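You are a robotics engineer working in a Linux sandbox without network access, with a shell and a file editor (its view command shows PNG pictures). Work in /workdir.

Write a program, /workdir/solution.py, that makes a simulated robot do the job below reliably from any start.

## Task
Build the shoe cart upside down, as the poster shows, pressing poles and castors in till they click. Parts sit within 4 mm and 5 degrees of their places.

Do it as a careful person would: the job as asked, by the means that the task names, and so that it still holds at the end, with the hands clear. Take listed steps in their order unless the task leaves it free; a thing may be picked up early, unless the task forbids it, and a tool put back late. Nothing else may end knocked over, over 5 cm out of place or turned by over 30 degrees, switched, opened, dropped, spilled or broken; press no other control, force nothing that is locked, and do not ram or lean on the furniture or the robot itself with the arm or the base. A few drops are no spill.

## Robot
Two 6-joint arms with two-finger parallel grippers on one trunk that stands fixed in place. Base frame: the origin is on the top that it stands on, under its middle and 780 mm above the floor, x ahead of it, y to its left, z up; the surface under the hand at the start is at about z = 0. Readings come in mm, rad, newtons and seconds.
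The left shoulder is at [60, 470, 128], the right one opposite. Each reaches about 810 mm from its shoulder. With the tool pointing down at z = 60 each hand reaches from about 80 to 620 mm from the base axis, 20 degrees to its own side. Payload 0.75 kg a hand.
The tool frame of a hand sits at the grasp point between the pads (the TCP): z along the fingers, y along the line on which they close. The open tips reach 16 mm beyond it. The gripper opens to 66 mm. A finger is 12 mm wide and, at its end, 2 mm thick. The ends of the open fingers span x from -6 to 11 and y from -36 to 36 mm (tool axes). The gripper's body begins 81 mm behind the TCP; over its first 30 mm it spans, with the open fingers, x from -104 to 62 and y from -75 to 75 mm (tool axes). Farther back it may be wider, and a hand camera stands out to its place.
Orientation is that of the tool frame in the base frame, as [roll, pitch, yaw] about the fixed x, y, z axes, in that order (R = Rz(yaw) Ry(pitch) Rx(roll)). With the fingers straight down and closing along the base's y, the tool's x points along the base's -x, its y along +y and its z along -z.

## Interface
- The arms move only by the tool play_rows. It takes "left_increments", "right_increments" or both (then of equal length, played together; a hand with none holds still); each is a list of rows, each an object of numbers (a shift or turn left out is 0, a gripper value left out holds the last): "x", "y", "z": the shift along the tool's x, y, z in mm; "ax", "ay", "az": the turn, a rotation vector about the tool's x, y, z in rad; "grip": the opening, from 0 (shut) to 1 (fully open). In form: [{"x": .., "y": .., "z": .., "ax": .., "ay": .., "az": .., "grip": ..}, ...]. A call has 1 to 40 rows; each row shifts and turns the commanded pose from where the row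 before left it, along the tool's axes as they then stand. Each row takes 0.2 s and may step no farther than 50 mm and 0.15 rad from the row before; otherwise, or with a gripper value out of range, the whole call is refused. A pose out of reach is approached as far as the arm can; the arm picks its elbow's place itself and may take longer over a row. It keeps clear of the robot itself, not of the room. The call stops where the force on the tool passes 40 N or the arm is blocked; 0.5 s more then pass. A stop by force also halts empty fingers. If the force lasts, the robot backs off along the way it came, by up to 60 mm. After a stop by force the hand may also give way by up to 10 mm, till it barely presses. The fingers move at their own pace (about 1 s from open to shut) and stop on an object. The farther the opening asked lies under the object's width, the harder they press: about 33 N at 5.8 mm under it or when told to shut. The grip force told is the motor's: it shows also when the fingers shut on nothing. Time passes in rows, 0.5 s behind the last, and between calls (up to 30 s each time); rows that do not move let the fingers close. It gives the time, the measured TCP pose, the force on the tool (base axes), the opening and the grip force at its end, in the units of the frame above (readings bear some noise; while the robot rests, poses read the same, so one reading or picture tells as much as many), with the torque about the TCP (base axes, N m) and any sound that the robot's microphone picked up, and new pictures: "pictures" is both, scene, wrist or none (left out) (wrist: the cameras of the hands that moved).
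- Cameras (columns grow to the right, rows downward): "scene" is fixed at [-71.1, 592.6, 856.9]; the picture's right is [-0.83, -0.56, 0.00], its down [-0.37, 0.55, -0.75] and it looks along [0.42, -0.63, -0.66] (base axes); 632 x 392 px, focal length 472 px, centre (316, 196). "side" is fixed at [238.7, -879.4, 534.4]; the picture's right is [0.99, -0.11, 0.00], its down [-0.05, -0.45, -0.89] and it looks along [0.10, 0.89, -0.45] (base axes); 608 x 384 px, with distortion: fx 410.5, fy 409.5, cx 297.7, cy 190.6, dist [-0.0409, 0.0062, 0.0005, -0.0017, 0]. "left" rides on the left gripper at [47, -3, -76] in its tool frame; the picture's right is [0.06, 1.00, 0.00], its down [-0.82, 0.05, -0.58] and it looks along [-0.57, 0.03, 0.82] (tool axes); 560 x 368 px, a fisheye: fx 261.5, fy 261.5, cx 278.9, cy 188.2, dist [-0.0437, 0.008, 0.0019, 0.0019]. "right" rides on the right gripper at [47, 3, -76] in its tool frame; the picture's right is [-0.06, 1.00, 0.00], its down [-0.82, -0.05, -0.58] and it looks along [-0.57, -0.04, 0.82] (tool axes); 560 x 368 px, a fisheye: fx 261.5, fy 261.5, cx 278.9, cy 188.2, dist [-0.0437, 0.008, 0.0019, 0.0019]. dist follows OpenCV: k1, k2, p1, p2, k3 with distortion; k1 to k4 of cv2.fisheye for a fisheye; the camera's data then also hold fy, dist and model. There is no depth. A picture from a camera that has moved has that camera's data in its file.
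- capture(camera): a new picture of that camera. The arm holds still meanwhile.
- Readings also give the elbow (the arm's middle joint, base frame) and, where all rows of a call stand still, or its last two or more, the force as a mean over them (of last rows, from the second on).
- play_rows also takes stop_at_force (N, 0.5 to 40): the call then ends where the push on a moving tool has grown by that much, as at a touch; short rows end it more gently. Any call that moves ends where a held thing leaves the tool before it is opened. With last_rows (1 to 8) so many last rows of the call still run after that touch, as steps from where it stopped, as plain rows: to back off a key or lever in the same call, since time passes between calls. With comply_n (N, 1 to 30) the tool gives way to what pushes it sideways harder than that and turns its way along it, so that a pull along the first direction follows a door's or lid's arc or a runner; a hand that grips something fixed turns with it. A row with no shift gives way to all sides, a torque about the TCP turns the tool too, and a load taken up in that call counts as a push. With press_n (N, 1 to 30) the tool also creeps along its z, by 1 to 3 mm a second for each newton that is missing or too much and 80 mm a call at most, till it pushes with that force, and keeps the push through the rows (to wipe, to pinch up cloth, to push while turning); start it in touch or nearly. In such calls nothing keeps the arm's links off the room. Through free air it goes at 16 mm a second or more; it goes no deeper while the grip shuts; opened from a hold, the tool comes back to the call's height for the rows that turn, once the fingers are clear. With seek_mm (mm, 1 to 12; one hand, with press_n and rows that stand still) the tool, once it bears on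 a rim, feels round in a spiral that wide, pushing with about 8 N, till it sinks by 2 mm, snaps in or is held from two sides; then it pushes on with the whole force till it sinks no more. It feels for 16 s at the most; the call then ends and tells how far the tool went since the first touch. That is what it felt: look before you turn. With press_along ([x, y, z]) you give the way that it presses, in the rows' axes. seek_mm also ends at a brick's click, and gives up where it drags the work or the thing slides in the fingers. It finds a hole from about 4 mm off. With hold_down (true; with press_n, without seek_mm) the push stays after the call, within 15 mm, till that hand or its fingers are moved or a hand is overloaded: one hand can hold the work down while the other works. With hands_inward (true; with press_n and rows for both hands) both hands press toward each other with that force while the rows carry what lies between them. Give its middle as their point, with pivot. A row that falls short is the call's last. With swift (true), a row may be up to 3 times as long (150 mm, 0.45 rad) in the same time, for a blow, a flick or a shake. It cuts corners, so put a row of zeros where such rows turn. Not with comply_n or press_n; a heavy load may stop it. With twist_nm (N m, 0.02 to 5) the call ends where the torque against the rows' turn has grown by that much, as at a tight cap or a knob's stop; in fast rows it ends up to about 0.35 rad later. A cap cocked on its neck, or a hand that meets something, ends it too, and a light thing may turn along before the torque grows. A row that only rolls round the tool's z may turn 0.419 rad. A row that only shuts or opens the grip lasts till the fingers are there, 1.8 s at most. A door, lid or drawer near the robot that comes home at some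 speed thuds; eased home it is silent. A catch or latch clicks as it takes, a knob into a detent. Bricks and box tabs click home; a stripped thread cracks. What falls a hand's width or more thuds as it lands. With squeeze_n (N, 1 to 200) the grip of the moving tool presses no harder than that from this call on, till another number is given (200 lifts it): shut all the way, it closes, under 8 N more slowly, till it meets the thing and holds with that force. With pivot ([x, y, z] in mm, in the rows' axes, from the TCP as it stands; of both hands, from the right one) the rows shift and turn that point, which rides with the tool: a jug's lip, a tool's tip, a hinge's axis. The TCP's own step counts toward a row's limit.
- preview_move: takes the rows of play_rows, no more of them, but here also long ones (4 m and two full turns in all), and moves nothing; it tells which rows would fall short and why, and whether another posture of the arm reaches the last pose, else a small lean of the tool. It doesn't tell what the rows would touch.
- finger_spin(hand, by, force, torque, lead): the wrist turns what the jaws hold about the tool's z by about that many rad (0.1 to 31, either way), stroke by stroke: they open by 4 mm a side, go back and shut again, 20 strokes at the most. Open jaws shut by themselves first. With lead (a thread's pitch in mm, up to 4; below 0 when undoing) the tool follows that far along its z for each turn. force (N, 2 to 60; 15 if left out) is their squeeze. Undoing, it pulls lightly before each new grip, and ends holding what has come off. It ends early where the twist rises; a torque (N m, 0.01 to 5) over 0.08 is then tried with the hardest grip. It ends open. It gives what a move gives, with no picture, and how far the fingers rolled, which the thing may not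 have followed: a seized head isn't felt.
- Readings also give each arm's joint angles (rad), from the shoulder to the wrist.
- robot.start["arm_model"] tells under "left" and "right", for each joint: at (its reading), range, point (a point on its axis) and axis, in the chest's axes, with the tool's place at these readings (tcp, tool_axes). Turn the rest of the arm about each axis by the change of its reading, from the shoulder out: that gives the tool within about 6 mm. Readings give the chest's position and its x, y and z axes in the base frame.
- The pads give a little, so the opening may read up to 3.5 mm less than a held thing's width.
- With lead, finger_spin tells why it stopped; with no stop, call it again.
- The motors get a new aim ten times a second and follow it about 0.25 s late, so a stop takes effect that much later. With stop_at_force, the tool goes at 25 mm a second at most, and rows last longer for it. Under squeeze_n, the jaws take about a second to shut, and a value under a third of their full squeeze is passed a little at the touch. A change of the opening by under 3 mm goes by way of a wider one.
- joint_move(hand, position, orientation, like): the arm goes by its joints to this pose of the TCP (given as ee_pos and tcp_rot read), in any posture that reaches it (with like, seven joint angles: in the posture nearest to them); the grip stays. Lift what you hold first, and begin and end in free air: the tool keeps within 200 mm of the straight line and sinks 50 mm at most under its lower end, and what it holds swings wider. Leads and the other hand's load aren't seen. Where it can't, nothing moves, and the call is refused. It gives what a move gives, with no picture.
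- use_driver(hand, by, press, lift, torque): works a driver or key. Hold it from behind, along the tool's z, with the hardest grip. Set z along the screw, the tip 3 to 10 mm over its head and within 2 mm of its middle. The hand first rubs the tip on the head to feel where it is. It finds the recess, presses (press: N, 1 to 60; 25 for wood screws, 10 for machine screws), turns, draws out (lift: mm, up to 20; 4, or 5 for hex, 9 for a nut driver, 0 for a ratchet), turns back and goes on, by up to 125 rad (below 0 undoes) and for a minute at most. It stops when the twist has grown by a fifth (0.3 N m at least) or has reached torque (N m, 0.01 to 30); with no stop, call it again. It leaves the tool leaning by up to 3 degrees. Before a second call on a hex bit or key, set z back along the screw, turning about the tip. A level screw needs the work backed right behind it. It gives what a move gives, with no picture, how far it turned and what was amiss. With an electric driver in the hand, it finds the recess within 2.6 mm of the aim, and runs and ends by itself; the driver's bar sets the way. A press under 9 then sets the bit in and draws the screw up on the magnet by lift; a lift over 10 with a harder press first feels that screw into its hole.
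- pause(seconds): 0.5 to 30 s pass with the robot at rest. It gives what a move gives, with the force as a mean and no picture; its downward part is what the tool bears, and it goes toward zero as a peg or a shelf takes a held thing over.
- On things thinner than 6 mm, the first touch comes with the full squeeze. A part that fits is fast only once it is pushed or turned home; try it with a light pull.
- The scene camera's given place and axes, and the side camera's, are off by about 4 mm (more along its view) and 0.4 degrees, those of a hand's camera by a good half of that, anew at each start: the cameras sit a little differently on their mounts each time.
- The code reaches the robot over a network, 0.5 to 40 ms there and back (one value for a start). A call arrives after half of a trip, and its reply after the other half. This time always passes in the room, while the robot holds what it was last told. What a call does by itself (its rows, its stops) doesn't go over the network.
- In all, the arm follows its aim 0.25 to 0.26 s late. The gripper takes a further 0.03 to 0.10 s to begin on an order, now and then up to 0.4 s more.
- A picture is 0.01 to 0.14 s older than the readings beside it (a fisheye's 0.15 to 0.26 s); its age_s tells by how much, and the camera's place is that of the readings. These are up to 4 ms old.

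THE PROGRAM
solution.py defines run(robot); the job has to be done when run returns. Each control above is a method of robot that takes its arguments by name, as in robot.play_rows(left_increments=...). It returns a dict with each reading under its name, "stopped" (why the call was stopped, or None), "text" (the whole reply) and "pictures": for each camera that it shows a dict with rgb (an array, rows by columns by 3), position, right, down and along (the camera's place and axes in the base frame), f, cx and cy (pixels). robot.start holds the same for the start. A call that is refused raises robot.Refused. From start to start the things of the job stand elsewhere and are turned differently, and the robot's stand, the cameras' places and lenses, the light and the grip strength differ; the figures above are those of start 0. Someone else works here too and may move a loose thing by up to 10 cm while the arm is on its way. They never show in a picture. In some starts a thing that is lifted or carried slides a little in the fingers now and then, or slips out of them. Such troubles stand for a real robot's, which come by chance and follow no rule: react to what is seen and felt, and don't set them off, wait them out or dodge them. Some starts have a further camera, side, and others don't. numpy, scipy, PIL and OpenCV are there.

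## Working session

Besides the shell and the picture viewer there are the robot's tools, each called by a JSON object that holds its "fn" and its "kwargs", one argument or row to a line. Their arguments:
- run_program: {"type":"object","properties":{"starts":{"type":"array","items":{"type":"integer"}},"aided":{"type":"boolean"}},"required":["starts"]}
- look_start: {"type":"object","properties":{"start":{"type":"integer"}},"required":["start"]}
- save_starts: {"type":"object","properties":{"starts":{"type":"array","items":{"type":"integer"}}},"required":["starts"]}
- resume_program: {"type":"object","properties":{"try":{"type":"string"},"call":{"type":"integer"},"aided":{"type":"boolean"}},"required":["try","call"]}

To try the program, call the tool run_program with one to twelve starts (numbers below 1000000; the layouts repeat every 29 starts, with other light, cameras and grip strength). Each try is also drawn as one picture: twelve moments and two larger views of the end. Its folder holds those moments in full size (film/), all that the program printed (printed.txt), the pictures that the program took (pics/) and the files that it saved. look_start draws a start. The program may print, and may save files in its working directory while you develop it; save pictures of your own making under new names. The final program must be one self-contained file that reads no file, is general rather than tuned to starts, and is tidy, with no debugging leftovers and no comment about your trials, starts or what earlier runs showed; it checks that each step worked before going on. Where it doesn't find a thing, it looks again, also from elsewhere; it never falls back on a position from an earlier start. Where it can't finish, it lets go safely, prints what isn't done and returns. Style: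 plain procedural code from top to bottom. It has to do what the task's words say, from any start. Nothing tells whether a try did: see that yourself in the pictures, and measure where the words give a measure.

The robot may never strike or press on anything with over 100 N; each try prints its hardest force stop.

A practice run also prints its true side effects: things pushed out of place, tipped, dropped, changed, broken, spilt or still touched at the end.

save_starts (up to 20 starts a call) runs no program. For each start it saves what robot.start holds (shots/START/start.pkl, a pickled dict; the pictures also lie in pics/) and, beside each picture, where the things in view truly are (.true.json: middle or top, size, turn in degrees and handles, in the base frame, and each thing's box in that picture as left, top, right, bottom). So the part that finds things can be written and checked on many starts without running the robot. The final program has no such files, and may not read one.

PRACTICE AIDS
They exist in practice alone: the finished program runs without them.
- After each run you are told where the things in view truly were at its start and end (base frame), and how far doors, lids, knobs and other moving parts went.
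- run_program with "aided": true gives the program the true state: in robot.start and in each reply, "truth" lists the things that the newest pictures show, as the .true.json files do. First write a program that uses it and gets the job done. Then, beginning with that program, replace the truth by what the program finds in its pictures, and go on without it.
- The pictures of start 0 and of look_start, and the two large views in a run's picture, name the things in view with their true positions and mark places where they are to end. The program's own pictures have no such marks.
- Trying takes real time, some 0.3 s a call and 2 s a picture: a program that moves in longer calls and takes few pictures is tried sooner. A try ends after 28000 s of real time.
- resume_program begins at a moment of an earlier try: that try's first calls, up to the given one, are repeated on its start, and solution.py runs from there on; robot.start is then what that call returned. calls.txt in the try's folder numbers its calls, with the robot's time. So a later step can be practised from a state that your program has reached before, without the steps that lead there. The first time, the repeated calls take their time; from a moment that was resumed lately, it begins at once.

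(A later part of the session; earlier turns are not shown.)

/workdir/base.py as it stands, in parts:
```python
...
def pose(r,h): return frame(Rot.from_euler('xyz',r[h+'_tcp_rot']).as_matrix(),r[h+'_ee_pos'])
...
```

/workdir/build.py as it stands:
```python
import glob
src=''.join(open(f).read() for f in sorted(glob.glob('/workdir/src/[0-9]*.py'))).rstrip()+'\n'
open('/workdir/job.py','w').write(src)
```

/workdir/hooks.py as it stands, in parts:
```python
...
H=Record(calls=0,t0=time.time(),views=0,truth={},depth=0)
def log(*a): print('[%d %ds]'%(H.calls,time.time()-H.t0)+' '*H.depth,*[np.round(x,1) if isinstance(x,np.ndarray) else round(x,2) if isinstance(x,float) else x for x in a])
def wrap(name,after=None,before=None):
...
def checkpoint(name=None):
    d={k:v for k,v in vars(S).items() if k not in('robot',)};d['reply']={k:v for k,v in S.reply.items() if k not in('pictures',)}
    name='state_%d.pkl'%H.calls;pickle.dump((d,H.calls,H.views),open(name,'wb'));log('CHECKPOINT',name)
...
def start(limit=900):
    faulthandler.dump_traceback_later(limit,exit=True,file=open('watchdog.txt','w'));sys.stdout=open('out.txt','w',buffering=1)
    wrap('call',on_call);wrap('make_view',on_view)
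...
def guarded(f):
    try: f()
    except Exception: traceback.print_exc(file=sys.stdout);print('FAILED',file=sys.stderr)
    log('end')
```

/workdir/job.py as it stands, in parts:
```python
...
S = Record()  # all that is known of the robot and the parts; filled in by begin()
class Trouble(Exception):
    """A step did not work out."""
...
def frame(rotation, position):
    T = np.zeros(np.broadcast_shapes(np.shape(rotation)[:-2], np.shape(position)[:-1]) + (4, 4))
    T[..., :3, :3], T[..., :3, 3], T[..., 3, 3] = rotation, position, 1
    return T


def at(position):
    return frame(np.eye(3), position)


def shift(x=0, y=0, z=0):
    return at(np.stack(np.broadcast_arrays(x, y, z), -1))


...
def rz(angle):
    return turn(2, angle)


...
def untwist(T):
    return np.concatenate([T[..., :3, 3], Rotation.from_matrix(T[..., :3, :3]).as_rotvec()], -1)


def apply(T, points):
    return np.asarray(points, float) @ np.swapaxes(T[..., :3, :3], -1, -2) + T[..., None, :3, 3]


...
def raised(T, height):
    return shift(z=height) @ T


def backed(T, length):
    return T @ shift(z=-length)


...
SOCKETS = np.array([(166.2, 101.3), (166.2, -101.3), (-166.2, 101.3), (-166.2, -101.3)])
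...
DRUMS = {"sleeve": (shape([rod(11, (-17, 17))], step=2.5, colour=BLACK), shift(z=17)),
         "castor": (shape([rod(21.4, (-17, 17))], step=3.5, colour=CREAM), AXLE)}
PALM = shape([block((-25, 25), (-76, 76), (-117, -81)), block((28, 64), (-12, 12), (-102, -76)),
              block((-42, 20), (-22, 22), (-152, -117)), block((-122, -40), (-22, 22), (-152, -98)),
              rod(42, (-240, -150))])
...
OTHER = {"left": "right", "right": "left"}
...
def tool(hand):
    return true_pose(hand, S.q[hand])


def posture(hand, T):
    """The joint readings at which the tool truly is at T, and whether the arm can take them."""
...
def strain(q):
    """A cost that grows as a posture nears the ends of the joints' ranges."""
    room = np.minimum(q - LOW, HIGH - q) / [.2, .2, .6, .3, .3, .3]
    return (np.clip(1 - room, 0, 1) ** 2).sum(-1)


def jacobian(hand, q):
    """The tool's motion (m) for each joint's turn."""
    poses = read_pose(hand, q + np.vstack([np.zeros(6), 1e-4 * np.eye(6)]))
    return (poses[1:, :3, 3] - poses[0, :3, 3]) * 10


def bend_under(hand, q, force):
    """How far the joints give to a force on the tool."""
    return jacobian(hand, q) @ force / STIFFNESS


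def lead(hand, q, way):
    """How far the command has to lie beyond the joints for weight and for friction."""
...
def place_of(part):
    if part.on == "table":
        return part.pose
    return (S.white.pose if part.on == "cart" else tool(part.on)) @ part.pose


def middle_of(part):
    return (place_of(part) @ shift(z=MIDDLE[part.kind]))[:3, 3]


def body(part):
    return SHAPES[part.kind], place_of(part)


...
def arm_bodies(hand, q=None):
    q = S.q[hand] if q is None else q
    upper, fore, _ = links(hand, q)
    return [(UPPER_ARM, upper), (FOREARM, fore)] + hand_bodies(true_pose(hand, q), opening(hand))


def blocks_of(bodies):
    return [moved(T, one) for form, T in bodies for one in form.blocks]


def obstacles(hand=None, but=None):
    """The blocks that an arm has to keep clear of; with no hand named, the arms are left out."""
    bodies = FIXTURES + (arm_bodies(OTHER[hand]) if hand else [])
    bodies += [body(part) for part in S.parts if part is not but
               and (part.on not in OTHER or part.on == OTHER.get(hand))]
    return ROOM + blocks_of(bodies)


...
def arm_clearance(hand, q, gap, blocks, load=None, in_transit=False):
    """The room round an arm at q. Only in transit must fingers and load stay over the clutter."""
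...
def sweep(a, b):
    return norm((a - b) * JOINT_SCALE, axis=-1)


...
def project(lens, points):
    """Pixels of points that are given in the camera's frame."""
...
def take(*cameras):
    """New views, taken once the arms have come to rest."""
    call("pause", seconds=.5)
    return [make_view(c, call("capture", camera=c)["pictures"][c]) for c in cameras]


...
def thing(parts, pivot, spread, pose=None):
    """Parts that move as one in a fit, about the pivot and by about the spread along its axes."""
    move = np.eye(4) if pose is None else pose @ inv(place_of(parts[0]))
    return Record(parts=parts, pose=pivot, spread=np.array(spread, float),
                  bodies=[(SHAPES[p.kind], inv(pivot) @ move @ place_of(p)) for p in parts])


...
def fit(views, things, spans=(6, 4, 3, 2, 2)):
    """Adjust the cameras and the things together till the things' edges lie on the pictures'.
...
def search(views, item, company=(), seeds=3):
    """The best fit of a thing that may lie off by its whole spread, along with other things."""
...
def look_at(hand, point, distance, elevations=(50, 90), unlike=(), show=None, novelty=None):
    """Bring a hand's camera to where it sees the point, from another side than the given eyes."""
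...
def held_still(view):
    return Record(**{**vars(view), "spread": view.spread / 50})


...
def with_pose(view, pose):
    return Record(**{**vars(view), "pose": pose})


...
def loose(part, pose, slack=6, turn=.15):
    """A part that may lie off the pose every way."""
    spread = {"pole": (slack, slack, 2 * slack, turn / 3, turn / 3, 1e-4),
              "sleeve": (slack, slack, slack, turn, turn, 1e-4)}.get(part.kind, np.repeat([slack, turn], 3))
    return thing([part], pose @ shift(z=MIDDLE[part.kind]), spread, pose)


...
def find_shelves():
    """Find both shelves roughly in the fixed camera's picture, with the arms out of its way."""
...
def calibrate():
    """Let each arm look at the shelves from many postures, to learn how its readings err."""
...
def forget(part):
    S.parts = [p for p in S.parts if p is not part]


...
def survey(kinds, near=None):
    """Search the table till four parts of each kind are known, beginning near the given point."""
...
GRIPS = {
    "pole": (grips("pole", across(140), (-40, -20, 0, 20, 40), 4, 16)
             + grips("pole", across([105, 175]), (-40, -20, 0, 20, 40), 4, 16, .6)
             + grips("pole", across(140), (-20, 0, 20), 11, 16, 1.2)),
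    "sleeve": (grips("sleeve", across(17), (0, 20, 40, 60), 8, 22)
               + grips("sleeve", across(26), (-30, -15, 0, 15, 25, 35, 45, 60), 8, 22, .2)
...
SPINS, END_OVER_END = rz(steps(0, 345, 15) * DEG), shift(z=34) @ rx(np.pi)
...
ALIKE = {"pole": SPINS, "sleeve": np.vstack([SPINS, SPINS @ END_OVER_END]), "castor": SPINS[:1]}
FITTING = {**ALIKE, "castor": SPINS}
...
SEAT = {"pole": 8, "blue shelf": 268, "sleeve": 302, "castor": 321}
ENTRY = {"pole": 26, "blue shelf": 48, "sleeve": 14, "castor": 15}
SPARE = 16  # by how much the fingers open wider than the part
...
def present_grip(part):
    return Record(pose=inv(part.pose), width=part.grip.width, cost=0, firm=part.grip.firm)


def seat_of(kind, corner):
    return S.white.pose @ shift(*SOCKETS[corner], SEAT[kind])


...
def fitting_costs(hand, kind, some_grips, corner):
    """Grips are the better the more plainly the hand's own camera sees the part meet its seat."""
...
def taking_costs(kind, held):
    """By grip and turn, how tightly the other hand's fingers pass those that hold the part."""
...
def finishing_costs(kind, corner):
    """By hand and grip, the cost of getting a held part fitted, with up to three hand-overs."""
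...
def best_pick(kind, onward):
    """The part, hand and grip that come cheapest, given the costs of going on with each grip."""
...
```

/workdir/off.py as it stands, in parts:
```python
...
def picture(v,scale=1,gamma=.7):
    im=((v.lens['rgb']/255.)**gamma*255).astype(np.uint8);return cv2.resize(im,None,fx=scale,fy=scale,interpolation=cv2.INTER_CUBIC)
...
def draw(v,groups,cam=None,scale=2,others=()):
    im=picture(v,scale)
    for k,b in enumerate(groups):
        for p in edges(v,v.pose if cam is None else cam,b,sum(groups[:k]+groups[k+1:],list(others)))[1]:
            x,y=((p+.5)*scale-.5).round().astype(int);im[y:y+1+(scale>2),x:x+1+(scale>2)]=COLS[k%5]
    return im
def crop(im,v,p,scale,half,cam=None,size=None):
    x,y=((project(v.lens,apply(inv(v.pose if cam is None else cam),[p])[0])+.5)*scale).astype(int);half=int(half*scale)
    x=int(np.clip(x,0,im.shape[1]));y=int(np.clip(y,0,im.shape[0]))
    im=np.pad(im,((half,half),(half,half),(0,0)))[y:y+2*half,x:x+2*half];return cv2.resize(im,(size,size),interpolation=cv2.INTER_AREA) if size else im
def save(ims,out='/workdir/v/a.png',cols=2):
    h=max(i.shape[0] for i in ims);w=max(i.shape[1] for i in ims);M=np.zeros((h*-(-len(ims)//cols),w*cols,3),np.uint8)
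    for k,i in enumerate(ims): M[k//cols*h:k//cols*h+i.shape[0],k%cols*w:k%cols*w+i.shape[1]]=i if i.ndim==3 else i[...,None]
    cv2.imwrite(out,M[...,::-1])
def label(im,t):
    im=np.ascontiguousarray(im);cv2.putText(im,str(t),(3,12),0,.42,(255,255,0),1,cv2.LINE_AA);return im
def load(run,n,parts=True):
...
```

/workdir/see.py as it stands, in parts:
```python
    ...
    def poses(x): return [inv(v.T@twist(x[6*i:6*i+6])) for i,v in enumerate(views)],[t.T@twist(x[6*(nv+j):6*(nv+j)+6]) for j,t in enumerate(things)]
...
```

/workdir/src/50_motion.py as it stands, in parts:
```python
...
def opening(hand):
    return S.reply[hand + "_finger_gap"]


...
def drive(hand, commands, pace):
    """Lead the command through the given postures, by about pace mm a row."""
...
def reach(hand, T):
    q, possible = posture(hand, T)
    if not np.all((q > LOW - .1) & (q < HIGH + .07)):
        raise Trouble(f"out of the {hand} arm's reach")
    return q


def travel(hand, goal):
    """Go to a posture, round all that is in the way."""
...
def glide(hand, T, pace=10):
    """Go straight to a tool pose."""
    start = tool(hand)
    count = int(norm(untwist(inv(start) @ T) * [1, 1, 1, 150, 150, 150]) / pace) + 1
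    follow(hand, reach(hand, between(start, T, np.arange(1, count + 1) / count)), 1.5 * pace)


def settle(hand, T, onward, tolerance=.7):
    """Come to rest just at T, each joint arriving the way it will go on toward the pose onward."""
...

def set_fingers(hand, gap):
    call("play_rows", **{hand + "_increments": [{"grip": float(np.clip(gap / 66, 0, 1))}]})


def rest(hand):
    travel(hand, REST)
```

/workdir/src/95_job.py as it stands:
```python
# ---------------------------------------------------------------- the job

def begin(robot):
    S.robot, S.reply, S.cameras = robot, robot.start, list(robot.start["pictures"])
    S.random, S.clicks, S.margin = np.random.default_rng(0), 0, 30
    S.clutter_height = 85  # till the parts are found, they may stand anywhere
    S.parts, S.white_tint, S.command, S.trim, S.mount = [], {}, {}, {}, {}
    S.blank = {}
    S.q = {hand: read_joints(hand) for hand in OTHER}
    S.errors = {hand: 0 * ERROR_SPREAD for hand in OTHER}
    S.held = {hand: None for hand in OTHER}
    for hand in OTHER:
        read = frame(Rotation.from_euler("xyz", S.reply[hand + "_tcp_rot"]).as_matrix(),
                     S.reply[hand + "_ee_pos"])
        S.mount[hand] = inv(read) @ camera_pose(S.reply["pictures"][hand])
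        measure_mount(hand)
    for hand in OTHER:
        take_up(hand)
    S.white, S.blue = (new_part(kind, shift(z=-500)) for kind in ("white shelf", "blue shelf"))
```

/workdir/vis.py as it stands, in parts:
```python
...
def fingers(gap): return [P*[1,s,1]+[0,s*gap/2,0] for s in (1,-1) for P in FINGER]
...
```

```bash
cd /workdir; cat > src/82_pick.py <<'E'
# ---------------------------------------------------------------- picking up and handing over

def own_view(hand):
    """A new view whose camera counts as being just where its arm says."""
    return held_still(take(hand)[0])


def registered(view, item):
    """The view with its camera moved so that the thing, where it is known to be, suits the picture."""
    found = search([held_still(view)], item)
    return with_pose(view, item.pose @ inv(found.poses[0]) @ view.pose), found.scores[0]


def in_fingers(part, slack=1):
    """A held part, which may have slid or turned between the pads."""
    return thing([part], tool(part.on), slack * np.array([3, .7, 3, .015, .07, .015]))


def check_hold(hand):
    """Make sure that the hand still holds its part; else that is lost, somewhere below."""
    part = S.held[hand]
    if opening(hand) < part.grip.width / 2:
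        point, S.held[hand] = middle_of(part), None
        lose(part, point)
        raise Trouble(f"the {part.kind} slipped out of the {hand} hand")


def lose(part, point):
    forget(part)
    S.missing.append((part.kind, point))


def look_in_hand(part):
    """See how the part sits between the fingers."""
    hand, view = part.on, own_view(part.on)
    check_hold(hand)
    found = search([view], in_fingers(part))
    if found.scores[0] < .5:
        found = max(found, search([view], in_fingers(part, 3), seeds=6), key=lambda f: f.scores[0])
    part.pose = inv(tool(hand)) @ found.places[0]


def grasp(hand, part, grip):
    """Shut the fingers and make sure that they hold the part as they should."""
    set_fingers(hand, 0)
    if not -5 < opening(hand) - grip.width < 4:
        set_fingers(hand, grip.width + SPARE)
        withdraw(hand)
        raise Trouble(f"the {hand} hand did not get hold of the {part.kind}")
    S.held[hand], part.on, part.pose, part.grip = part, hand, inv(grip.pose), grip


def withdraw(hand, length=45):
    glide(hand, backed(tool(hand), length), 12)


def open_for(hand, T, width, blocks):
    """Open the fingers for a part of that width, less wide where things stand close."""
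    q = reach(hand, np.array([T, backed(T, 25)]))
    wide, narrow = (arm_clearance(hand, q, width + spare, blocks).min() for spare in (SPARE, SPARE / 2))
    set_fingers(hand, width + (SPARE if wide > min(narrow - 1, 3) else SPARE / 2))


def approach(hand, grip, locate):
    """Bring the open fingers round a part, led by looks that tell its pose as this arm sees it."""
    for back in (40, 32, 32):
        goal = locate() @ grip.pose
        off = norm(apply(inv(tool(hand)), [goal[:3, 3]])[0, :2])
        if back < 40 and off < 2.5:
            break
        glide(hand, backed(goal, back), 12)
        settle(hand, backed(goal, back), goal, 1.2)
    glide(hand, goal, 7)


def pick(part, hand, grip):
    def locate():
        found = search([own_view(hand)], loose(part, part.pose, 6, .06))
        if found.scores[0] < .45:
            lose(part, middle_of(part))
            raise Trouble(f"the {part.kind} is not where it was")
        part.pose = found.places[0]
        return part.pose

    part.misses += 1
    rest(OTHER[hand])
    open_for(hand, part.pose @ grip.pose, grip.width, obstacles(but=part))
    travel(hand, reach(hand, backed(part.pose @ grip.pose, 60)))
    approach(hand, grip, locate)
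    part.inspected = False
    grasp(hand, part, grip)
    glide(hand, raised(tool(hand), 45), 8)
    look_in_hand(part)


def meeting(part, grip):
    """Postures for the giver and, a little short of the part, the taker; or None."""
    giver, taker, n = part.on, OTHER[part.on], 8000
    T = frame(Rotation.random(n, S.random).as_matrix(), S.random.uniform((150, -220, 130), (480, 280, 520), (n, 3)))
    G = T @ part.pose @ grip.pose
    given, possible = posture(giver, np.array([T, backed(T, 45)]))
    taken, also = posture(taker, np.array([G, backed(G, 65)]))
    some = np.flatnonzero(possible.all(0) & also.all(0) & (sweep(*given) < 200) & (sweep(*taken) < 250))
    costs = 2 * (strain(given).max(0) + strain(taken).max(0)) + sweep(given[0], S.q[giver]) / 900 + T[:, 2, 3] / 250
    blocks = obstacles(but=part)
    some = some[(arm_clearance(giver, given[:, some], opening(giver), blocks, part, True).min(0) > 25)
                & (arm_clearance(taker, taken[:, some], 66, blocks, None, True).min(0) > 25)]
    for k in some[costs[some].argsort()][:60]:
        bulk = blocks_of(arm_bodies(giver, given[0, k])[:2] + [(PALM, T[k])])
        if arm_clearance(taker, taken[:, k], grip.width + SPARE, bulk).min() > 10:
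            return given[0, k], taken[1, k]
    return None


def hand_over(part, costs):
    """Pass the part to the other hand, by the cheapest grip for which the two can meet."""
    giver, taker, kind = part.on, OTHER[part.on], part.kind
    for i, j in np.c_[np.unravel_index(costs.argsort(None)[:12], costs.shape)]:
        grip = Record(**{**vars(GRIPS[kind][i]), "pose": ALIKE[kind][j] @ GRIPS[kind][i].pose})
        postures = costs[i, j] < np.inf and meeting(part, grip)
        if postures:
            break
    else:
        raise Trouble(f"no way to hand the {kind} over")

    def locate():
        look_in_hand(part)
        view, item = take(taker)[0], loose(part, place_of(part), 7, .04)
        found = fit([registered(view, item)[0]], [loose(part, place_of(part), .2, .002)])
        if found.scores[0] < .4:
            raise Trouble(f"the {taker} hand does not see the {kind}")
        return view.pose @ inv(found.cameras[0]) @ found.places[0]

    rest(taker)
    set_fingers(taker, grip.width + SPARE)
    travel(giver, postures[0])
    travel(taker, postures[1])
    width = part.grip.width
    approach(taker, grip, locate)
    grasp(taker, part, grip)
    S.held[giver] = None
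    relax(giver)
    set_fingers(giver, width + SPARE)
    withdraw(giver)
    look_in_hand(part)


E
cat > src/84_fit.py <<'E'
# ---------------------------------------------------------------- fitting a part to the cart

def cart_about(pivot, slack, turn):
    return thing([S.white] + [p for p in S.parts if p.on == "cart"], pivot, np.repeat([slack, turn], 3))


def narrowed(view, point, radius):
    """The view with no more than what lies round the point."""
    local = apply(inv(view.pose), [point])[0]
    rows, columns = np.indices(view.usable.shape)
    x, y = project(view.lens, local)
    near = np.hypot(columns - x, rows - y) < radius * view.lens["f"] / norm(local)
    return Record(**{**vars(view), "usable": view.usable * near, "spread": view.spread / 4})


def watch(hand, point):
    """Bring the free hand's camera to see the point from the side. Gives its view, or None."""
    eye = (tool(hand) @ S.mount[hand])[:3, 3]
    views = (look_at(OTHER[hand], point, distance, (8, 55), [eye]) for distance in (130, 200, 300))
    return next((view for view in views if view), None)


def sight(part, corner, watcher):
    """Measure the held part and its seat in its arm's frame. Gives the seat and the watcher's view."""
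    hand, seat, own = part.on, seat_of(part.kind, corner), own_view(part.on)
    check_hold(hand)
    side = with_pose(take(OTHER[hand])[0], watcher.pose)
    part.pose = inv(tool(hand)) @ search([own], in_fingers(part)).places[0]
    held, cart = in_fingers(part, .5), cart_about(seat, 6, .015)
    starts = [(side, cart)]
    if "registered" not in vars(watcher):
        side = registered(side, cart_about(seat, 7, .02))[0]
        by_own = search([own], cart).poses[0] @ inv(seat)
        by_side = tool(hand) @ inv(search([held_still(side)], thing([part], tool(hand), np.repeat([8, .01], 3))).poses[0])
        starts = [(with_pose(side, move @ side.pose), with_pose(cart, move @ seat)) for move in (by_own, by_side)]
    found = max((fit([own, side], [held, cart]) for side, cart in starts), key=lambda f: f.scores.sum())
    part.pose, S.white.pose = inv(tool(hand)) @ found.places[0], found.places[1]
    side, seat = with_pose(side, found.cameras[1]), seat_of(part.kind, corner)
    side.registered = True
    rim = (seat @ shift(z=ENTRY[part.kind]))[:3, 3]
    near = fit([narrowed(view, (rim + place_of(part)[:3, 3]) / 2, 38) for view in (own, side)],
               [thing([part], place_of(part), np.repeat([1, .004], 3)), cart_about(seat, 1.5, .002)], (3, 2, 2))
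    if min(found.scores) < .35:
        raise Trouble(f"the {part.kind} or its seat is not seen")
    part.pose = inv(tool(hand)) @ near.places[0]
    return near.poses[1], side


def home_for(part, seat):
    """The tool pose at which the held part, heading as it does now, would sit on the seat."""
    R = inv(seat) @ place_of(part)
    return seat @ rz(np.arctan2(R[1, 0] - R[0, 1], R[0, 0] + R[1, 1])) @ inv(part.pose)


def height_over(seat, part):
    return (inv(seat) @ place_of(part))[2, 3]


def line_up(part, corner, watcher):
    """Bring the part's lower end just over its seat's rim. Gives the seat and the watcher's view."""
    hand, entry = part.on, ENTRY[part.kind]
    for k in range(5):
        seat, watcher = sight(part, corner, watcher)
        off = inv(seat) @ place_of(part)
        if k and norm(off[:2, 3]) < .6 + .15 * k and norm(off[:2, 2]) < .025 and off[2, 3] < entry + 8:
            break
        home = home_for(part, seat)
        goal = home @ inv(part.pose @ shift(z=-entry - 5)) @ part.pose if False else seat @ shift(z=entry + 5) @ inv(seat) @ home
        glide(hand, goal, 7)
        settle(hand, goal, home, .6)
    return seat, watcher


def press(part, seat, aside=(0, 0)):
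    """Lead the part down onto its seat, pushing harder as it is held up, though only lightly
    while it is still on the rim. Gives how far it has stayed over the seat."""
    hand, entry, clicks = part.on, ENTRY[part.kind], S.clicks
    home, down = home_for(part, seat @ shift(*aside)), -seat[:3, 2]
    q = S.q[hand]
    way = np.where(reach(hand, at(3 * down) @ tool(hand)) > q, 1, -1)
    step = np.clip(6000 * (jacobian(hand, q) @ np.zeros(3) if False else 1) * (down @ jacobian(hand, q).T @ bend_under(hand, q, down)), 2, 5)
    push, height = 0, height_over(seat, part)
    for _ in range(28):
        q = reach(hand, at(-down * (height - step)) @ home)
        drive(hand, [q + lead(hand, q, way) + S.trim[hand] + bend_under(hand, q, push * down)], 4)
        last, height = height, height_over(seat, part)
        push += 4 * (last - height < step / 3)
        if S.clicks > clicks or push > (26 if height < entry - 4 else 8) or (part.kind == "sleeve" and push > 8):
            break
    relax(hand)
    return height


def insert(part, corner):
    """Fit the held part at its corner, and let go of it."""
    hand, kind, entry = part.on, part.kind, ENTRY[part.kind]
    costs = fitting_costs(hand, kind, [present_grip(part)], corner)[0]
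    home = seat_of(kind, corner) @ FITTING[kind][costs.argmin()] @ inv(part.pose)
    if (home @ part.pose)[2, 2] < 0:
        part.pose = part.pose @ END_OVER_END
    rest(OTHER[hand])
    travel(hand, reach(hand, raised(home, entry + 28)))
    watcher = watch(hand, (seat_of(kind, corner) @ shift(z=entry + 8))[:3, 3])
    if not watcher:
        raise Trouble(f"the {kind}'s seat cannot be watched")
    clicks = S.clicks
    for aside in ((0, 0), (0, 0), (1.5, 0), (-1, 1.2), (-1, -1.2)):
        seat, watcher = line_up(part, corner, watcher)
        height = press(part, seat, aside)
        if S.clicks > clicks or (kind == "sleeve" and height < 5):
            break
        glide(hand, raised(tool(hand), entry + 6 - height), 6)
    else:
        raise Trouble(f"the {kind} does not go in")
    part.pose = shift(*SOCKETS[corner], SEAT[kind]) @ inv(seat) @ home_for(part, seat) @ part.pose
    part.on, part.corner, S.held[hand] = "cart", corner, None
    set_fingers(hand, part.grip.width + SPARE)
    withdraw(hand)


def deliver(part, corner, onward):
    """Hand the part over till a hand holds it so that it can fit it, then fit it."""
    for _ in range(5):
        held = present_grip(part)
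        passing = taking_costs(part.kind, held) + onward[OTHER[part.on]][:, None]
        if fitting_costs(part.on, part.kind, [held], corner).min() < passing.min():
            return insert(part, corner)
        hand_over(part, passing)
    raise Trouble(f"found no grip to fit the {part.kind} with")


E
python - <<'E'
p='/workdir/src/84_fit.py';s=open(p).read()
s=s.replace("goal = home @ inv(part.pose @ shift(z=-entry - 5)) @ part.pose if False else seat @ shift(z=entry + 5) @ inv(seat) @ home","goal = at(seat[:3, 2] * (entry + 5)) @ home")
s=s.replace("np.clip(6000 * (jacobian(hand, q) @ np.zeros(3) if False else 1) * (down @ jacobian(hand, q).T @ bend_under(hand, q, down)), 2, 5)","np.clip(1000 * down @ jacobian(hand, q).T @ bend_under(hand, q, 5 * down), 2, 5)")
open(p,'w').write(s)
p='/workdir/src/50_motion.py';s=open(p).read()
s=s.replace('''def set_fingers''','''def relax(hand):
    """Command the arm to where it is, so that it neither pushes nor pulls."""
    drive(hand, [S.q[hand] + lead(hand, S.q[hand], 0) + S.trim[hand]], 8)


def set_fingers''')
open(p,'w').write(s)
p='/workdir/src/95_job.py';s=open(p).read()
s=s.replace("    S.blank = {}\n","    S.blank, S.missing = {}, []\n")
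open(p,'w').write(s)
E
cat >> hooks.py <<'E'
def nm(p): return p.kind+'@'+str(middle_of(p).round())
def err(A,B): return untwist(inv(A)@B)*[1,1,1,57.3,57.3,57.3]
def trace(name,desc=None,res=None):
    f=getattr(job,name)
    @functools.wraps(f)
    def g(*a,**k):
        if desc: log('>',name,*desc(*a,**k))
        H.depth+=1
        try: r=f(*a,**k)
        except Trouble as e: H.depth-=1;log('!',name,e);raise
        H.depth-=1
        if res: log('<',name,*res(r,*a,**k))
        return r
    setattr(job,name,g)
def gd(g): return 'w%d %s z%s'%(g.width,(g.pose@shift(x=3))[:3,3].round(),g.pose[:3,2].round(1))
def traces():
    last={}
    wrap('search',lambda r,*a,**k:last.update(search=r));wrap('fit',lambda r,*a,**k:last.update(prev=last.get('fit'),fit=r))
    trace('pick',lambda p,h,g:(nm(p),h,gd(g)),lambda r,p,h,g:('gap',opening(h)))
    trace('hand_over',lambda p,c:(p.kind,p.on,float(c.min())))
    trace('insert',lambda p,c:(p.kind,p.on,c),lambda r,*a:())
    trace('look_in_hand',None,lambda r,p:('v%d'%H.views,float(last['search'].scores[0]),err(p.grip.pose,inv(p.pose))))
    trace('sight',None,lambda r,p,c,w:('v%d'%H.views,'off',(inv(r[0])@place_of(p))[:3,3]-[0,0,ENTRY[p.kind]],'tilt',(inv(r[0])@place_of(p))[:2,2]*57.3,'local',err(seat_of(p.kind,c),r[0])[:3],'sc',last['prev'].scores.round(2).tolist(),last['fit'].scores.round(2).tolist(),'sd',np.sqrt(np.diag(last['fit'].covariance[12:15,12:15]+last['fit'].covariance[18:21,18:21]-2*last['fit'].covariance[12:15,18:21]).clip(0))))
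    trace('press',None,lambda r,p,s,*a:('height',float(r),(inv(s)@place_of(p))[:2,3],'F',np.array(S.reply[p.on+'_wrist_force'])))
    trace('grasp',lambda h,p,g:(h,'gap',opening(h)),lambda r,h,p,g:(opening(h),))
    trace('inspect',lambda p:(p.kind,(p.pose@DRUMS[p.kind][1])[:3,3]),lambda r,p:('v%d'%H.views,None) if not r else ('v%d'%H.views,r.places[0][:3,3],float(r.merit),float(r.lead)))
    trace('survey',lambda *a:a,lambda r,*a:('v%d'%H.views,[nm(p) for p in S.parts]))
    trace('look_at',None,lambda r,h,p,*a,**k:(h,p,None if r is None else ('v%d'%r.n,(r.pose[:3,3]-p).round())) if H.depth<3 and getattr(H,'looks',0) else ()) if 0 else None
    f=job.approach
    def approach(hand,grip,locate):
        def loc():
            P=locate();log('locate v%d'%H.views,float(last['search'].scores[0]),float(last['fit'].scores[0]),err(tool(hand),P@grip.pose));last['goal']=P@grip.pose;return P
        f(hand,grip,loc);log('arrived',err(last['goal'],tool(hand)))
    job.approach=approach
E
cat > solution.py <<'E'
import sys;sys.path.insert(0,'/workdir')
from hooks import *
def run(robot):
    start(1500);traces()
    def go():
        job.begin(robot);job.find_shelves();job.calibrate();checkpoint()
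        job.survey(('pole','castor','sleeve'));S.clutter_height=45;checkpoint()
        for corner in (0,2,1,3):
            on=job.finishing_costs('pole',corner)
            part,hand,grip=job.best_pick('pole',on)
            job.pick(part,hand,grip)
            job.deliver(part,corner,on);checkpoint()
    guarded(go)
E
python -c "import hooks;hooks.traces()"
```

```text
(no output)
```

{"fn": "run_program", "kwargs": {
  "starts": [17,4,6,12],
  "aided": true
}}

```text
start 17: the program ran to its end; ended at 426 s after 247 calls; force stops 0; side effects: kit pole is still touched; kit pole does not stay where it was left; picture: runs/024_start17/film.png
truly, at the start (base frame, mm): white cart shelf middle [335.0, 55.0, 17.0], turned 0.0 degrees; blue cart shelf middle [343.0, 319.0, 17.0], turned 0.0 degrees; castor sleeve middle [432.0, -187.0, 25.0], turned -2.0 degrees; castor sleeve middle [501.0, -97.0, 25.0], turned 138.0 degrees; castor sleeve middle [555.0, -127.0, 17.0], turned 76.0 degrees; castor sleeve middle [534.0, -150.0, 11.0], turned -89.0 degrees; cart pole middle [335.0, -223.0, 28.0], turned -90.0 degrees; castor middle [146.0, -134.0, 23.0], turned 0.0 degrees; cart pole middle [335.0, -263.0, 28.0], turned -90.0 degrees; castor middle [304.0, -123.0, 35.0], turned -90.0 degrees; cart pole middle [335.0, -303.0, 28.0], turned -90.0 degrees; castor middle [425.0, -109.0, 28.0], turned -170.0 degrees; cart pole middle [335.0, -343.0, 28.0], turned -90.0 degrees; castor middle [576.0, -64.0, 8.0], turned -1.0 degrees; spray bottle trigger middle [566.0, 513.0, 225.0], turned to -0.0 degrees (shut 0.0, open 20.0); lid of the black polish middle [280.0, -530.0, 16.0], turned -115.0 degrees
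truly, at the end (base frame, mm): white cart shelf middle [333.0, 55.0, 17.0], turned 0.0 degrees; blue cart shelf middle [343.0, 319.0, 17.0], turned 0.0 degrees; castor sleeve middle [432.0, -187.0, 25.0], turned -2.0 degrees; castor sleeve middle [501.0, -98.0, 25.0], turned 138.0 degrees; castor sleeve middle [555.0, -127.0, 17.0], turned 76.0 degrees; castor sleeve middle [534.0, -150.0, 11.0], turned -89.0 degrees; cart pole middle [499.0, 158.0, 162.0], turned -15.0 degrees; castor middle [144.0, -136.0, 22.0], turned 0.0 degrees; cart pole middle [169.0, 128.0, 207.0], turned 32.0 degrees; castor middle [305.0, -123.0, 35.0], turned -90.0 degrees; cart pole middle [335.0, -303.0, 28.0], turned -90.0 degrees; castor middle [426.0, -110.0, 28.0], turned -170.0 degrees; cart pole middle [335.0, -343.0, 28.0], turned -90.0 degrees; castor middle [576.0, -64.0, 8.0], turned -1.0 degrees; middle drawer of the bench middle [140.0, 200.0, -127.0], slid to 0.0 (shut 0.0, open 360.0); second cart wheel pair middle [307.0, -123.0, 59.0], turned to 0.0 degrees (shut 0.0, open 360.0)
truly, parts that move: spray bottle trigger turns from 0 (shut) to 20 (open) degrees: -0 at the start, -0 to -0 on the way, -0 at the end; second cart wheel pair turns from 0 (shut) to 360 (open) degrees: -0 at the start, -0 to -0 on the way, 0 at the end; third cart wheel pair turns from 0 (shut) to 360 (open) degrees: 0.5 at the start, 0.5 to 0.5 on the way, 0.5 at the end; first cart wheel pair turns from 0 (shut) to 360 (open) degrees: 1.4 at the start, 1.4 to 1.4 on the way, 1.4 at the end; fourth cart wheel pair turns from 0 (shut) to 360 (open) degrees: 8.4 at the start, 8.4 to 8.4 on the way, 8.4 at the end; middle drawer of the bench slides from 0 (shut) to 360 (open) mm: 0 at the start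, 0 to 0 on the way, 0 at the end
FAILED

start 4: the program ran to its end; ended at 568 s after 387 calls; force stops 0; side effects: kit pole is still touched; picture: runs/024_start4/film.png
truly, at the start (base frame, mm): white cart shelf middle [382.0, 113.0, 17.0], turned -2.0 degrees; blue cart shelf middle [455.0, 290.0, 31.0], turned -9.0 degrees; castor sleeve middle [210.0, -25.0, 11.0], turned -170.0 degrees; castor sleeve middle [308.0, -133.0, 25.0], turned 55.0 degrees; castor sleeve middle [381.0, -136.0, 25.0], turned 38.0 degrees; castor sleeve middle [594.0, -137.0, 17.0], turned -150.0 degrees; cart pole middle [385.0, -174.0, 28.0], turned -90.0 degrees; castor middle [164.0, -99.0, 8.0], turned 99.0 degrees; cart pole middle [385.0, -214.0, 28.0], turned -90.0 degrees; castor middle [512.0, -39.0, 26.0], turned 90.0 degrees; cart pole middle [385.0, -254.0, 28.0], turned -90.0 degrees; castor middle [480.0, -133.0, 16.0], turned -89.0 degrees; cart pole middle [385.0, -294.0, 28.0], turned -90.0 degrees; castor middle [576.0, -30.0, 18.0], turned 52.0 degrees; cart parts board middle [385.0, -179.0, 14.0], turned -90.0 degrees; sponge middle [290.0, 600.0, 16.0]
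truly, at the end (base frame, mm): white cart shelf middle [382.0, 113.0, 17.0], turned -2.0 degrees; blue cart shelf middle [452.0, 291.0, 31.0], turned -10.0 degrees; castor sleeve middle [210.0, -25.0, 11.0], turned -170.0 degrees; castor sleeve middle [307.0, -134.0, 25.0], turned 55.0 degrees; castor sleeve middle [380.0, -137.0, 25.0], turned 38.0 degrees; castor sleeve middle [594.0, -137.0, 17.0], turned -150.0 degrees; cart pole middle [561.0, 198.0, 237.0], turned 29.0 degrees; castor middle [164.0, -99.0, 8.0], turned 99.0 degrees; cart pole middle [385.0, -215.0, 28.0], turned -90.0 degrees; castor middle [512.0, -39.0, 25.0], turned 90.0 degrees; cart pole middle [385.0, -255.0, 28.0], turned -90.0 degrees; castor middle [480.0, -134.0, 16.0], turned -89.0 degrees; cart pole middle [385.0, -295.0, 28.0], turned -90.0 degrees; castor middle [576.0, -30.0, 18.0], turned 52.0 degrees; fourth cart wheel pair middle [591.0, -11.0, 18.0], turned to 1.1 degrees (shut 0.0, open 360.0); second cart wheel pair middle [533.0, -28.0, 22.0], turned to 5.2 degrees (shut 0.0, open 360.0)
truly, parts that move: first cart wheel pair turns from 0 (shut) to 360 (open) degrees: 7.9 at the start, 7.9 to 7.9 on the way, 7.9 at the end; second cart wheel pair turns from 0 (shut) to 360 (open) degrees: 6.5 at the start, 5.2 to 6.6 on the way, 5.2 at the end; third cart wheel pair turns from 0 (shut) to 360 (open) degrees: -0.5 at the start, -0.5 to -0.5 on the way, -0.5 at the end; fourth cart wheel pair turns from 0 (shut) to 360 (open) degrees: 1.1 at the start, 1.1 to 1.1 on the way, 1.1 at the end
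FAILED

start 6: the program ran to its end; ended at 476 s after 298 calls; force stops 0; side effects: kit pole is still touched; kit pole does not stay where it was left; picture: runs/024_start6/film.png
truly, at the start (base frame, mm): white cart shelf middle [385.0, 5.0, 17.0], turned 0.0 degrees; blue cart shelf middle [385.0, 270.0, 17.0], turned 0.0 degrees; castor sleeve middle [504.0, -212.0, 25.0], turned 80.0 degrees; castor sleeve middle [434.0, -223.0, 25.0], turned 89.0 degrees; castor sleeve middle [181.0, -150.0, 11.0], turned 92.0 degrees; castor sleeve middle [620.0, -152.0, 17.0], turned -41.0 degrees; cart pole middle [385.0, -273.0, 28.0], turned -90.0 degrees; castor middle [269.0, -173.0, 35.0], turned -90.0 degrees; cart pole middle [385.0, -313.0, 28.0], turned -90.0 degrees; castor middle [354.0, -173.0, 35.0], turned -90.0 degrees; cart pole middle [385.0, -353.0, 28.0], turned -90.0 degrees; castor middle [439.0, -173.0, 35.0], turned -90.0 degrees; cart pole middle [385.0, -393.0, 28.0], turned -90.0 degrees; castor middle [673.0, -128.0, 11.0], turned -74.0 degrees; sponge middle [290.0, 500.0, 16.0]; spray bottle trigger middle [616.0, 462.0, 225.0], turned to -0.0 degrees (shut 0.0, open 20.0)
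truly, at the end (base frame, mm): white cart shelf middle [383.0, 7.0, 17.0], turned 0.0 degrees; blue cart shelf middle [385.0, 270.0, 17.0], turned 0.0 degrees; castor sleeve middle [504.0, -211.0, 25.0], turned 80.0 degrees; castor sleeve middle [434.0, -222.0, 25.0], turned 89.0 degrees; castor sleeve middle [181.0, -150.0, 11.0], turned 92.0 degrees; castor sleeve middle [620.0, -152.0, 17.0], turned -41.0 degrees; cart pole middle [549.0, 109.0, 162.0], turned -62.0 degrees; castor middle [270.0, -173.0, 35.0], turned -90.0 degrees; cart pole middle [216.0, 107.0, 162.0], turned -29.0 degrees; castor middle [355.0, -173.0, 35.0], turned -90.0 degrees; cart pole middle [554.0, -99.0, 188.0], turned 11.0 degrees; castor middle [440.0, -173.0, 35.0], turned -90.0 degrees; cart pole middle [385.0, -392.0, 28.0], turned -90.0 degrees; castor middle [673.0, -128.0, 11.0], turned -74.0 degrees; third cart wheel pair middle [442.0, -173.0, 59.0], turned to -0.0 degrees (shut 0.0, open 360.0); fourth cart wheel pair middle [692.0, -123.0, 23.0], turned to -11.7 degrees (shut 0.0, open 360.0)
truly, parts that move: spray bottle trigger turns from 0 (shut) to 20 (open) degrees: -0 at the start, -0 to -0 on the way, -0 at the end; second cart wheel pair turns from 0 (shut) to 360 (open) degrees: -0 at the start, -0 to -0 on the way, -0 at the end; first cart wheel pair turns from 0 (shut) to 360 (open) degrees: -0 at the start, -0 to -0 on the way, -0 at the end; third cart wheel pair turns from 0 (shut) to 360 (open) degrees: -0 at the start, -0 to -0 on the way, -0 at the end; fourth cart wheel pair turns from 0 (shut) to 360 (open) degrees: -11.7 at the start, -11.7 to -11.7 on the way, -11.7 at the end; middle drawer of the bench slides from 0 (shut) to 360 (open) mm: 0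 at the start, 0 to 0 on the way, 0 at the end
FAILED

start 12: the program ran to its end; ended at 355 s after 207 calls; force stops 0; side effects: kit pole is still touched; picture: runs/024_start12/film.png
truly, at the start (base frame, mm): white cart shelf middle [385.0, 8.0, 21.0], turned 0.0 degrees; blue cart shelf middle [385.0, 270.0, 17.0], turned 0.0 degrees; castor sleeve middle [245.0, -214.0, 25.0], turned 92.0 degrees; castor sleeve middle [548.0, -220.0, 11.0], turned -93.0 degrees; castor sleeve middle [377.0, -195.0, 25.0], turned -86.0 degrees; castor sleeve middle [424.0, -186.0, 25.0], turned 77.0 degrees; cart pole middle [337.0, -245.0, 28.0], turned -86.0 degrees; castor middle [216.0, -152.0, 35.0], turned -87.0 degrees; cart pole middle [340.0, -285.0, 28.0], turned -86.0 degrees; castor middle [301.0, -147.0, 35.0], turned -87.0 degrees; cart pole middle [342.0, -325.0, 28.0], turned -86.0 degrees; castor middle [602.0, -154.0, 8.0], turned -9.0 degrees; cart pole middle [345.0, -364.0, 28.0], turned -86.0 degrees; castor middle [544.0, -182.0, 18.0], turned 148.0 degrees; sponge middle [290.0, 500.0, 16.0]; second cart wheel pair middle [302.0, -147.0, 59.0], turned to -0.0 degrees (shut 0.0, open 360.0)
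truly, at the end (base frame, mm): white cart shelf middle [386.0, 9.0, 21.0], turned 0.0 degrees; blue cart shelf middle [385.0, 270.0, 17.0], turned 0.0 degrees; castor sleeve middle [245.0, -214.0, 25.0], turned 92.0 degrees; castor sleeve middle [548.0, -220.0, 11.0], turned -93.0 degrees; castor sleeve middle [377.0, -195.0, 25.0], turned -86.0 degrees; castor sleeve middle [424.0, -186.0, 25.0], turned 77.0 degrees; cart pole middle [337.0, -245.0, 28.0], turned -86.0 degrees; castor middle [217.0, -152.0, 35.0], turned -86.0 degrees; cart pole middle [224.0, 109.0, 173.0], turned -141.0 degrees; castor middle [302.0, -147.0, 35.0], turned -86.0 degrees; cart pole middle [551.0, 116.0, 163.0], turned -76.0 degrees; castor middle [602.0, -154.0, 8.0], turned -9.0 degrees; cart pole middle [345.0, -365.0, 28.0], turned -86.0 degrees; castor middle [544.0, -182.0, 18.0], turned 148.0 degrees; middle drawer of the bench middle [190.0, 150.0, -127.0], slid to 0.0 (shut 0.0, open 360.0); first cart wheel pair middle [220.0, -152.0, 59.0], turned to -0.0 degrees (shut 0.0, open 360.0)
truly, parts that move: second cart wheel pair turns from 0 (shut) to 360 (open) degrees: -0 at the start, -0 to -0 on the way, 0 at the end; first cart wheel pair turns from 0 (shut) to 360 (open) degrees: -0 at the start, -0 to -0 on the way, -0 at the end; fourth cart wheel pair turns from 0 (shut) to 360 (open) degrees: -16 at the start, -16 to -16 on the way, -16 at the end; third cart wheel pair turns from 0 (shut) to 360 (open) degrees: 6.1 at the start, 6.1 to 6.1 on the way, 6.1 at the end; middle drawer of the bench slides from 0 (shut) to 360 (open) mm: 0 at the start, 0 to 0 on the way, 0 at the end
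FAILED
```

```bash
cd /workdir; for s in 17 12; do echo == $s; grep -v "^  File\|^    \|Traceback" runs/024_start$s/out.txt | cut -c1-220; done
```

```text
== 17
[44 139s] CHECKPOINT state_44.pkl
[44 139s] > survey ('pole', 'castor', 'sleeve')
[62 185s]  > inspect castor [ 140.2 -159.8   19.6]
[68 208s]  < inspect v23 [ 131.6 -112.1   21.3] 0.84 0.23
[68 209s] < survey v23 ['white shelf@[332.  56.  17.]', 'blue shelf@[339. 321.  17.]', 'pole@[ 335. -341.   29.]', 'pole@[ 335. -262.   29.]', 'pole@[ 334. -222.   30.]', 'pole@[ 289. -301.   30.]', 'rack@[ 338. -282.   
[68 209s] CHECKPOINT state_68.pkl
[68 210s] > pick pole@[ 334. -222.   30.] right w16 [ -4.   0. 175.] z[1. 0. 0.]
[73 226s]  locate v24 0.78 0.77 [ 4.4  1.2 58.6  0.   0.3 -0.2]
[79 240s]  locate v25 0.77 0.77 [ 2.9  0.5 41.1  0.  -0.4 -0.5]
[84 248s]  locate v26 0.77 0.76 [-0.5  1.2 30.   0.2  0.5  0.6]
[85 250s]  arrived [ 0.5 -0.2 -0.2 -0.1 -0.2  0.1]
[85 250s]  > grasp right gap 32.1
[86 253s]  < grasp 13.3
[89 262s]  < look_in_hand v27 0.75 [ 1.   0.4  0.6 -0.8 -0.1  0.4]
[89 262s] < pick gap 13.3
[89 262s] > insert pole right 0
[98 297s]  < sight v30 off [-4.6  8.6 29.4] tilt [-0.2 -1.2] local [-0.  -0.3  0.3] sc [0.62, 0.64] [0.59, 0.57] sd [0.7 0.7 0.6]
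[106 328s]  < sight v32 off [ 7.3  0.2 -0.9] tilt [-0.8 -0.5] local [-0.1 -0.   0. ] sc [0.64, 0.63] [0.64, 0.53] sd [0.6 0.6 1.1]
[114 356s]  < sight v34 off [ 0.1  1.  -0.2] tilt [ 0.5 -0.9] local [-0.  -0.  -0.1] sc [0.59, 0.6] [0.51, 0.47] sd [0.8 0.6 0.6]
[122 381s]  < sight v36 off [-0.1  1.1  0.1] tilt [-0.3 -0.3] local [ 0.  -0.1 -0.1] sc [0.6, 0.6] [0.53, 0.46] sd [0.8 0.6 0.6]
[130 408s]  < sight v38 off [ 1.1 -3.7  4.6] tilt [-0.2  1. ] local [-0.1  0.  -0.1] sc [0.6, 0.63] [0.49, 0.52] sd [0.8 0.6 0.8]
[142 446s]   HEARD ['heard: snap']
[143 448s]  < press height -8.12 [-0.5  0.8] F [-2.8 -4.5 -1.9]
[145 451s] < insert
[145 451s] CHECKPOINT state_145.pkl
[145 451s] > pick pole@[ 335. -262.   29.] right w16 [ -4.   0. 141.] z[ 0.9  0.  -0.3]
[151 468s]  locate v39 0.76 0.76 [ 1.3 -3.1 59.8  0.4  0.3  0.4]
[156 475s]  locate v40 0.77 0.77 [ 3.7  3.3 38.6  0.1  0.   0.4]
[161 482s]  locate v41 0.75 0.75 [-2.9  0.3 30.5 -0.2  0.1 -0.2]
[164 485s]  arrived [0.6 0.3 0.4 0.1 0.3 0.1]
[164 485s]  > grasp right gap 32.3
[165 487s]  < grasp 14.1
[168 494s]  < look_in_hand v42 0.75 [ 1.   0.5  0.7 -0.   0.5 -0.1]
[168 494s] < pick gap 14.1
[168 494s] > insert pole right 2
[176 525s]  < sight v45 off [-1.2 23.3 25.1] tilt [0.3 0. ] local [-0.   0.1 -0. ] sc [0.62, 0.45] [0.65, 0.35] sd [0.8 0.8 0.7]
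[184 553s]  < sight v47 off [ 1.8 -1.  -2.9] tilt [-0.3  0.6] local [-0.   0.1 -0.1] sc [0.59, 0.54] [0.63, 0.41] sd [0.9 0.8 1.2]
[192 571s]  < sight v49 off [ 4.2 -1.2  2. ] tilt [-0.2  0.4] local [-0.  -0.  -0.1] sc [0.51, 0.53] [0.46, 0.41] sd [0.9 0.8 1. ]
[200 592s]  < sight v51 off [0.2 1.8 2.8] tilt [ 0.5 -1. ] local [ 0.1 -0.2  0. ] sc [0.38, 0.49] [0.35, 0.36] sd [0.8 0.9 1. ]
[208 618s]  < sight v53 off [ 0.7 -4.   4.8] tilt [-0.5  1.3] local [-0.1  0.2 -0.2] sc [0.54, 0.55] [0.44, 0.42] sd [0.9 0.8 1.2]
[226 668s]  < press height 1.24 [-2.3  2.8] F [-0.1 -0.3  0.3]
[231 679s]  < sight v55 off [-5.7  1.6  6.5] tilt [ 1.1 -1.2] local [-0.1 -0.   0.2] sc [0.53, 0.47] [0.43, 0.35] sd [1.  0.7 1.2]
[239 707s]  < sight v57 off [ 3.  -1.8  3. ] tilt [-0.4  0.7] local [-0.  -0.1  0. ] sc [0.45, 0.54] [0.38, 0.41] sd [0.9 0.8 1.2]
[247 737s]  ! sight the pole or its seat is not seen
[247 737s] ! insert the pole or its seat is not seen
job.Trouble: the pole or its seat is not seen
[247 737s] end
== 12
[44 130s] CHECKPOINT state_44.pkl
[44 130s] > survey ('pole', 'castor', 'sleeve')
[62 176s]  > inspect castor [ 599.6 -134.7   37.2]
[68 204s]  < inspect v23 [ 598.6 -177.8    8.6] 0.94 0.2
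[68 205s] < survey v23 ['white shelf@[384.   8.  21.]', 'blue shelf@[381. 272.  17.]', 'pole@[ 341. -245.   29.]', 'pole@[ 346. -325.   30.]', 'pole@[ 296. -288.   30.]', 'pole@[374. 422.   7.]', 'rack@[ 339. -109.   28.
[68 205s] CHECKPOINT state_68.pkl
[68 206s] > pick pole@[ 346. -325.   30.] right w16 [ -4.   0. 140.] z[1. 0. 0.]
[73 219s]  locate v24 0.78 0.78 [ 4.2  1.6 59.5  0.   0.7 -1.2]
[79 231s]  locate v25 0.78 0.78 [-0.7 -3.2 38.5  0.1 -0.4  0.9]
[84 240s]  locate v26 0.78 0.77 [-1.5 -1.7 30.8  0.1 -0.   0.3]
[85 242s]  arrived [-1.6  0.6 -0.4 -0.1 -0.1 -0.2]
[85 242s]  > grasp right gap 31.8
[86 244s]  < grasp 12.8
[89 252s]  < look_in_hand v27 0.74 [-0.9  0.5  0.9  0.7  0.3  0. ]
[89 252s] < pick gap 12.7
[89 252s] > insert pole right 0
[97 284s]  < sight v30 off [ 0.9  2.2 33.1] tilt [-0.5 -0.6] local [ 0.  -0.1 -0. ] sc [0.67, 0.65] [0.59, 0.62] sd [0.7 1.5 0.9]
[105 313s]  < sight v32 off [ 4.8 -0.6  8.5] tilt [-0.4 -0.5] local [ 0. -0. -0.] sc [0.64, 0.64] [0.64, 0.58] sd [0.7 1.5 0.9]
[113 344s]  < sight v34 off [-0.1 -0.3  1.2] tilt [ 0.2 -0.3] local [-0.  0.  0.] sc [0.64, 0.64] [0.47, 0.58] sd [0.7 1.6 1.3]
[117 359s]  < press height 27.8 [ 2.1 -1.2] F [ 0.7  0.7 -0.7]
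[122 368s]  < sight v36 off [ 2.5 -1.3  9.4] tilt [-0.8 -0.5] local [-0. -0.  0.] sc [0.63, 0.61] [0.38, 0.59] sd [0.7 1.5 1.1]
[130 397s]  < sight v38 off [ 1.3 -1.6  1.7] tilt [ 0.2 -0. ] local [ 0.  -0.1  0. ] sc [0.64, 0.61] [0.46, 0.54] sd [0.7 1.6 1.3]
[138 424s]  < sight v40 off [ 1.2 -2.   7.2] tilt [-0.3  0.5] local [-0.  -0.1 -0. ] sc [0.64, 0.62] [0.55, 0.56] sd [0.7 1.5 1. ]
[146 452s]  < sight v42 off [-1.1 -2.   5.4] tilt [ 0.1 -0.2] local [-0.  -0.1  0. ] sc [0.66, 0.64] [0.59, 0.6] sd [0.7 1.5 1. ]
[154 475s]  < sight v44 off [ 2.9 -1.8  4.6] tilt [-0.1  0.5] local [-0. -0. -0.] sc [0.66, 0.62] [0.61, 0.57] sd [0.7 1.5 1. ]
[164 502s]   HEARD ['heard: snap']
[165 508s]  < press height 2.57 [0.5 1. ] F [ 4.1  5.1 -2.9]
[167 513s] < insert
[167 513s] CHECKPOINT state_167.pkl
[167 514s] > pick pole@[ 296. -288.   30.] right w16 [ -4.   0. 141.] z[ 0.9  0.  -0.3]
[172 525s]  locate v45 0.79 0.74 [ 5.7  1.8 57.3 -0.1 -0.1 -0.8]
[178 535s]  locate v46 0.79 0.76 [ 1.   0.4 38.4 -0.5 -0.2  0.1]
[179 539s]  arrived [ 0.3  2.2 -1.9 -0.2 -0.3 -0.6]
[179 539s]  > grasp right gap 31.4
[180 541s]  < grasp 14.1
[183 552s]  < look_in_hand v47 0.77 [ 0.3  0.5 -0.6 -0.1  0.5 -0.2]
[183 552s] < pick gap 14.0
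[183 552s] > insert pole right 2
[191 583s]  < sight v50 off [15.4 -2.8 36.6] tilt [-6.1  5.8] local [-0.2  0.4 -0.3] sc [0.73, 0.55] [0.64, 0.47] sd [0.8 0.7 0.6]
[199 611s]  < sight v52 off [18.3 -2.  31.1] tilt [-6.4  1.7] local [-0.3  0.5 -0.5] sc [0.49, 0.52] [0.49, 0.4] sd [0.9 0.8 0.7]
[207 634s]  ! sight the pole or its seat is not seen
[207 634s] ! insert the pole or its seat is not seen
job.Trouble: the pole or its seat is not seen
[207 634s] end
```

```bash
cd /workdir; cat > t29.py <<'E'
from off import *
import sys
run=sys.argv[1];ims=[]
for n in map(int,sys.argv[2:]):
    v=load(run,n+2 if os.path.exists(f'runs/{run}/views/%03d.pkl'%(n+2)) else n);v=load(run,n)
    held=[p for p in S.parts if p.was in OTHER][0]
    im=draw(v,[[body(held)],[body(S.white)]+[body(p) for p in S.parts if p.was=='cart']],None,2) if 0 else picture(v,2)
    ims.append(label(crop(im,v,held.pose[:3,3],2,90),n))
save(ims,cols=5)
E
python t29.py 024_start17 29 31 33 35 37 30 32 34 36 38 44 46 48 50 52 45 47 49 51 53
```

```text
(no output)
```

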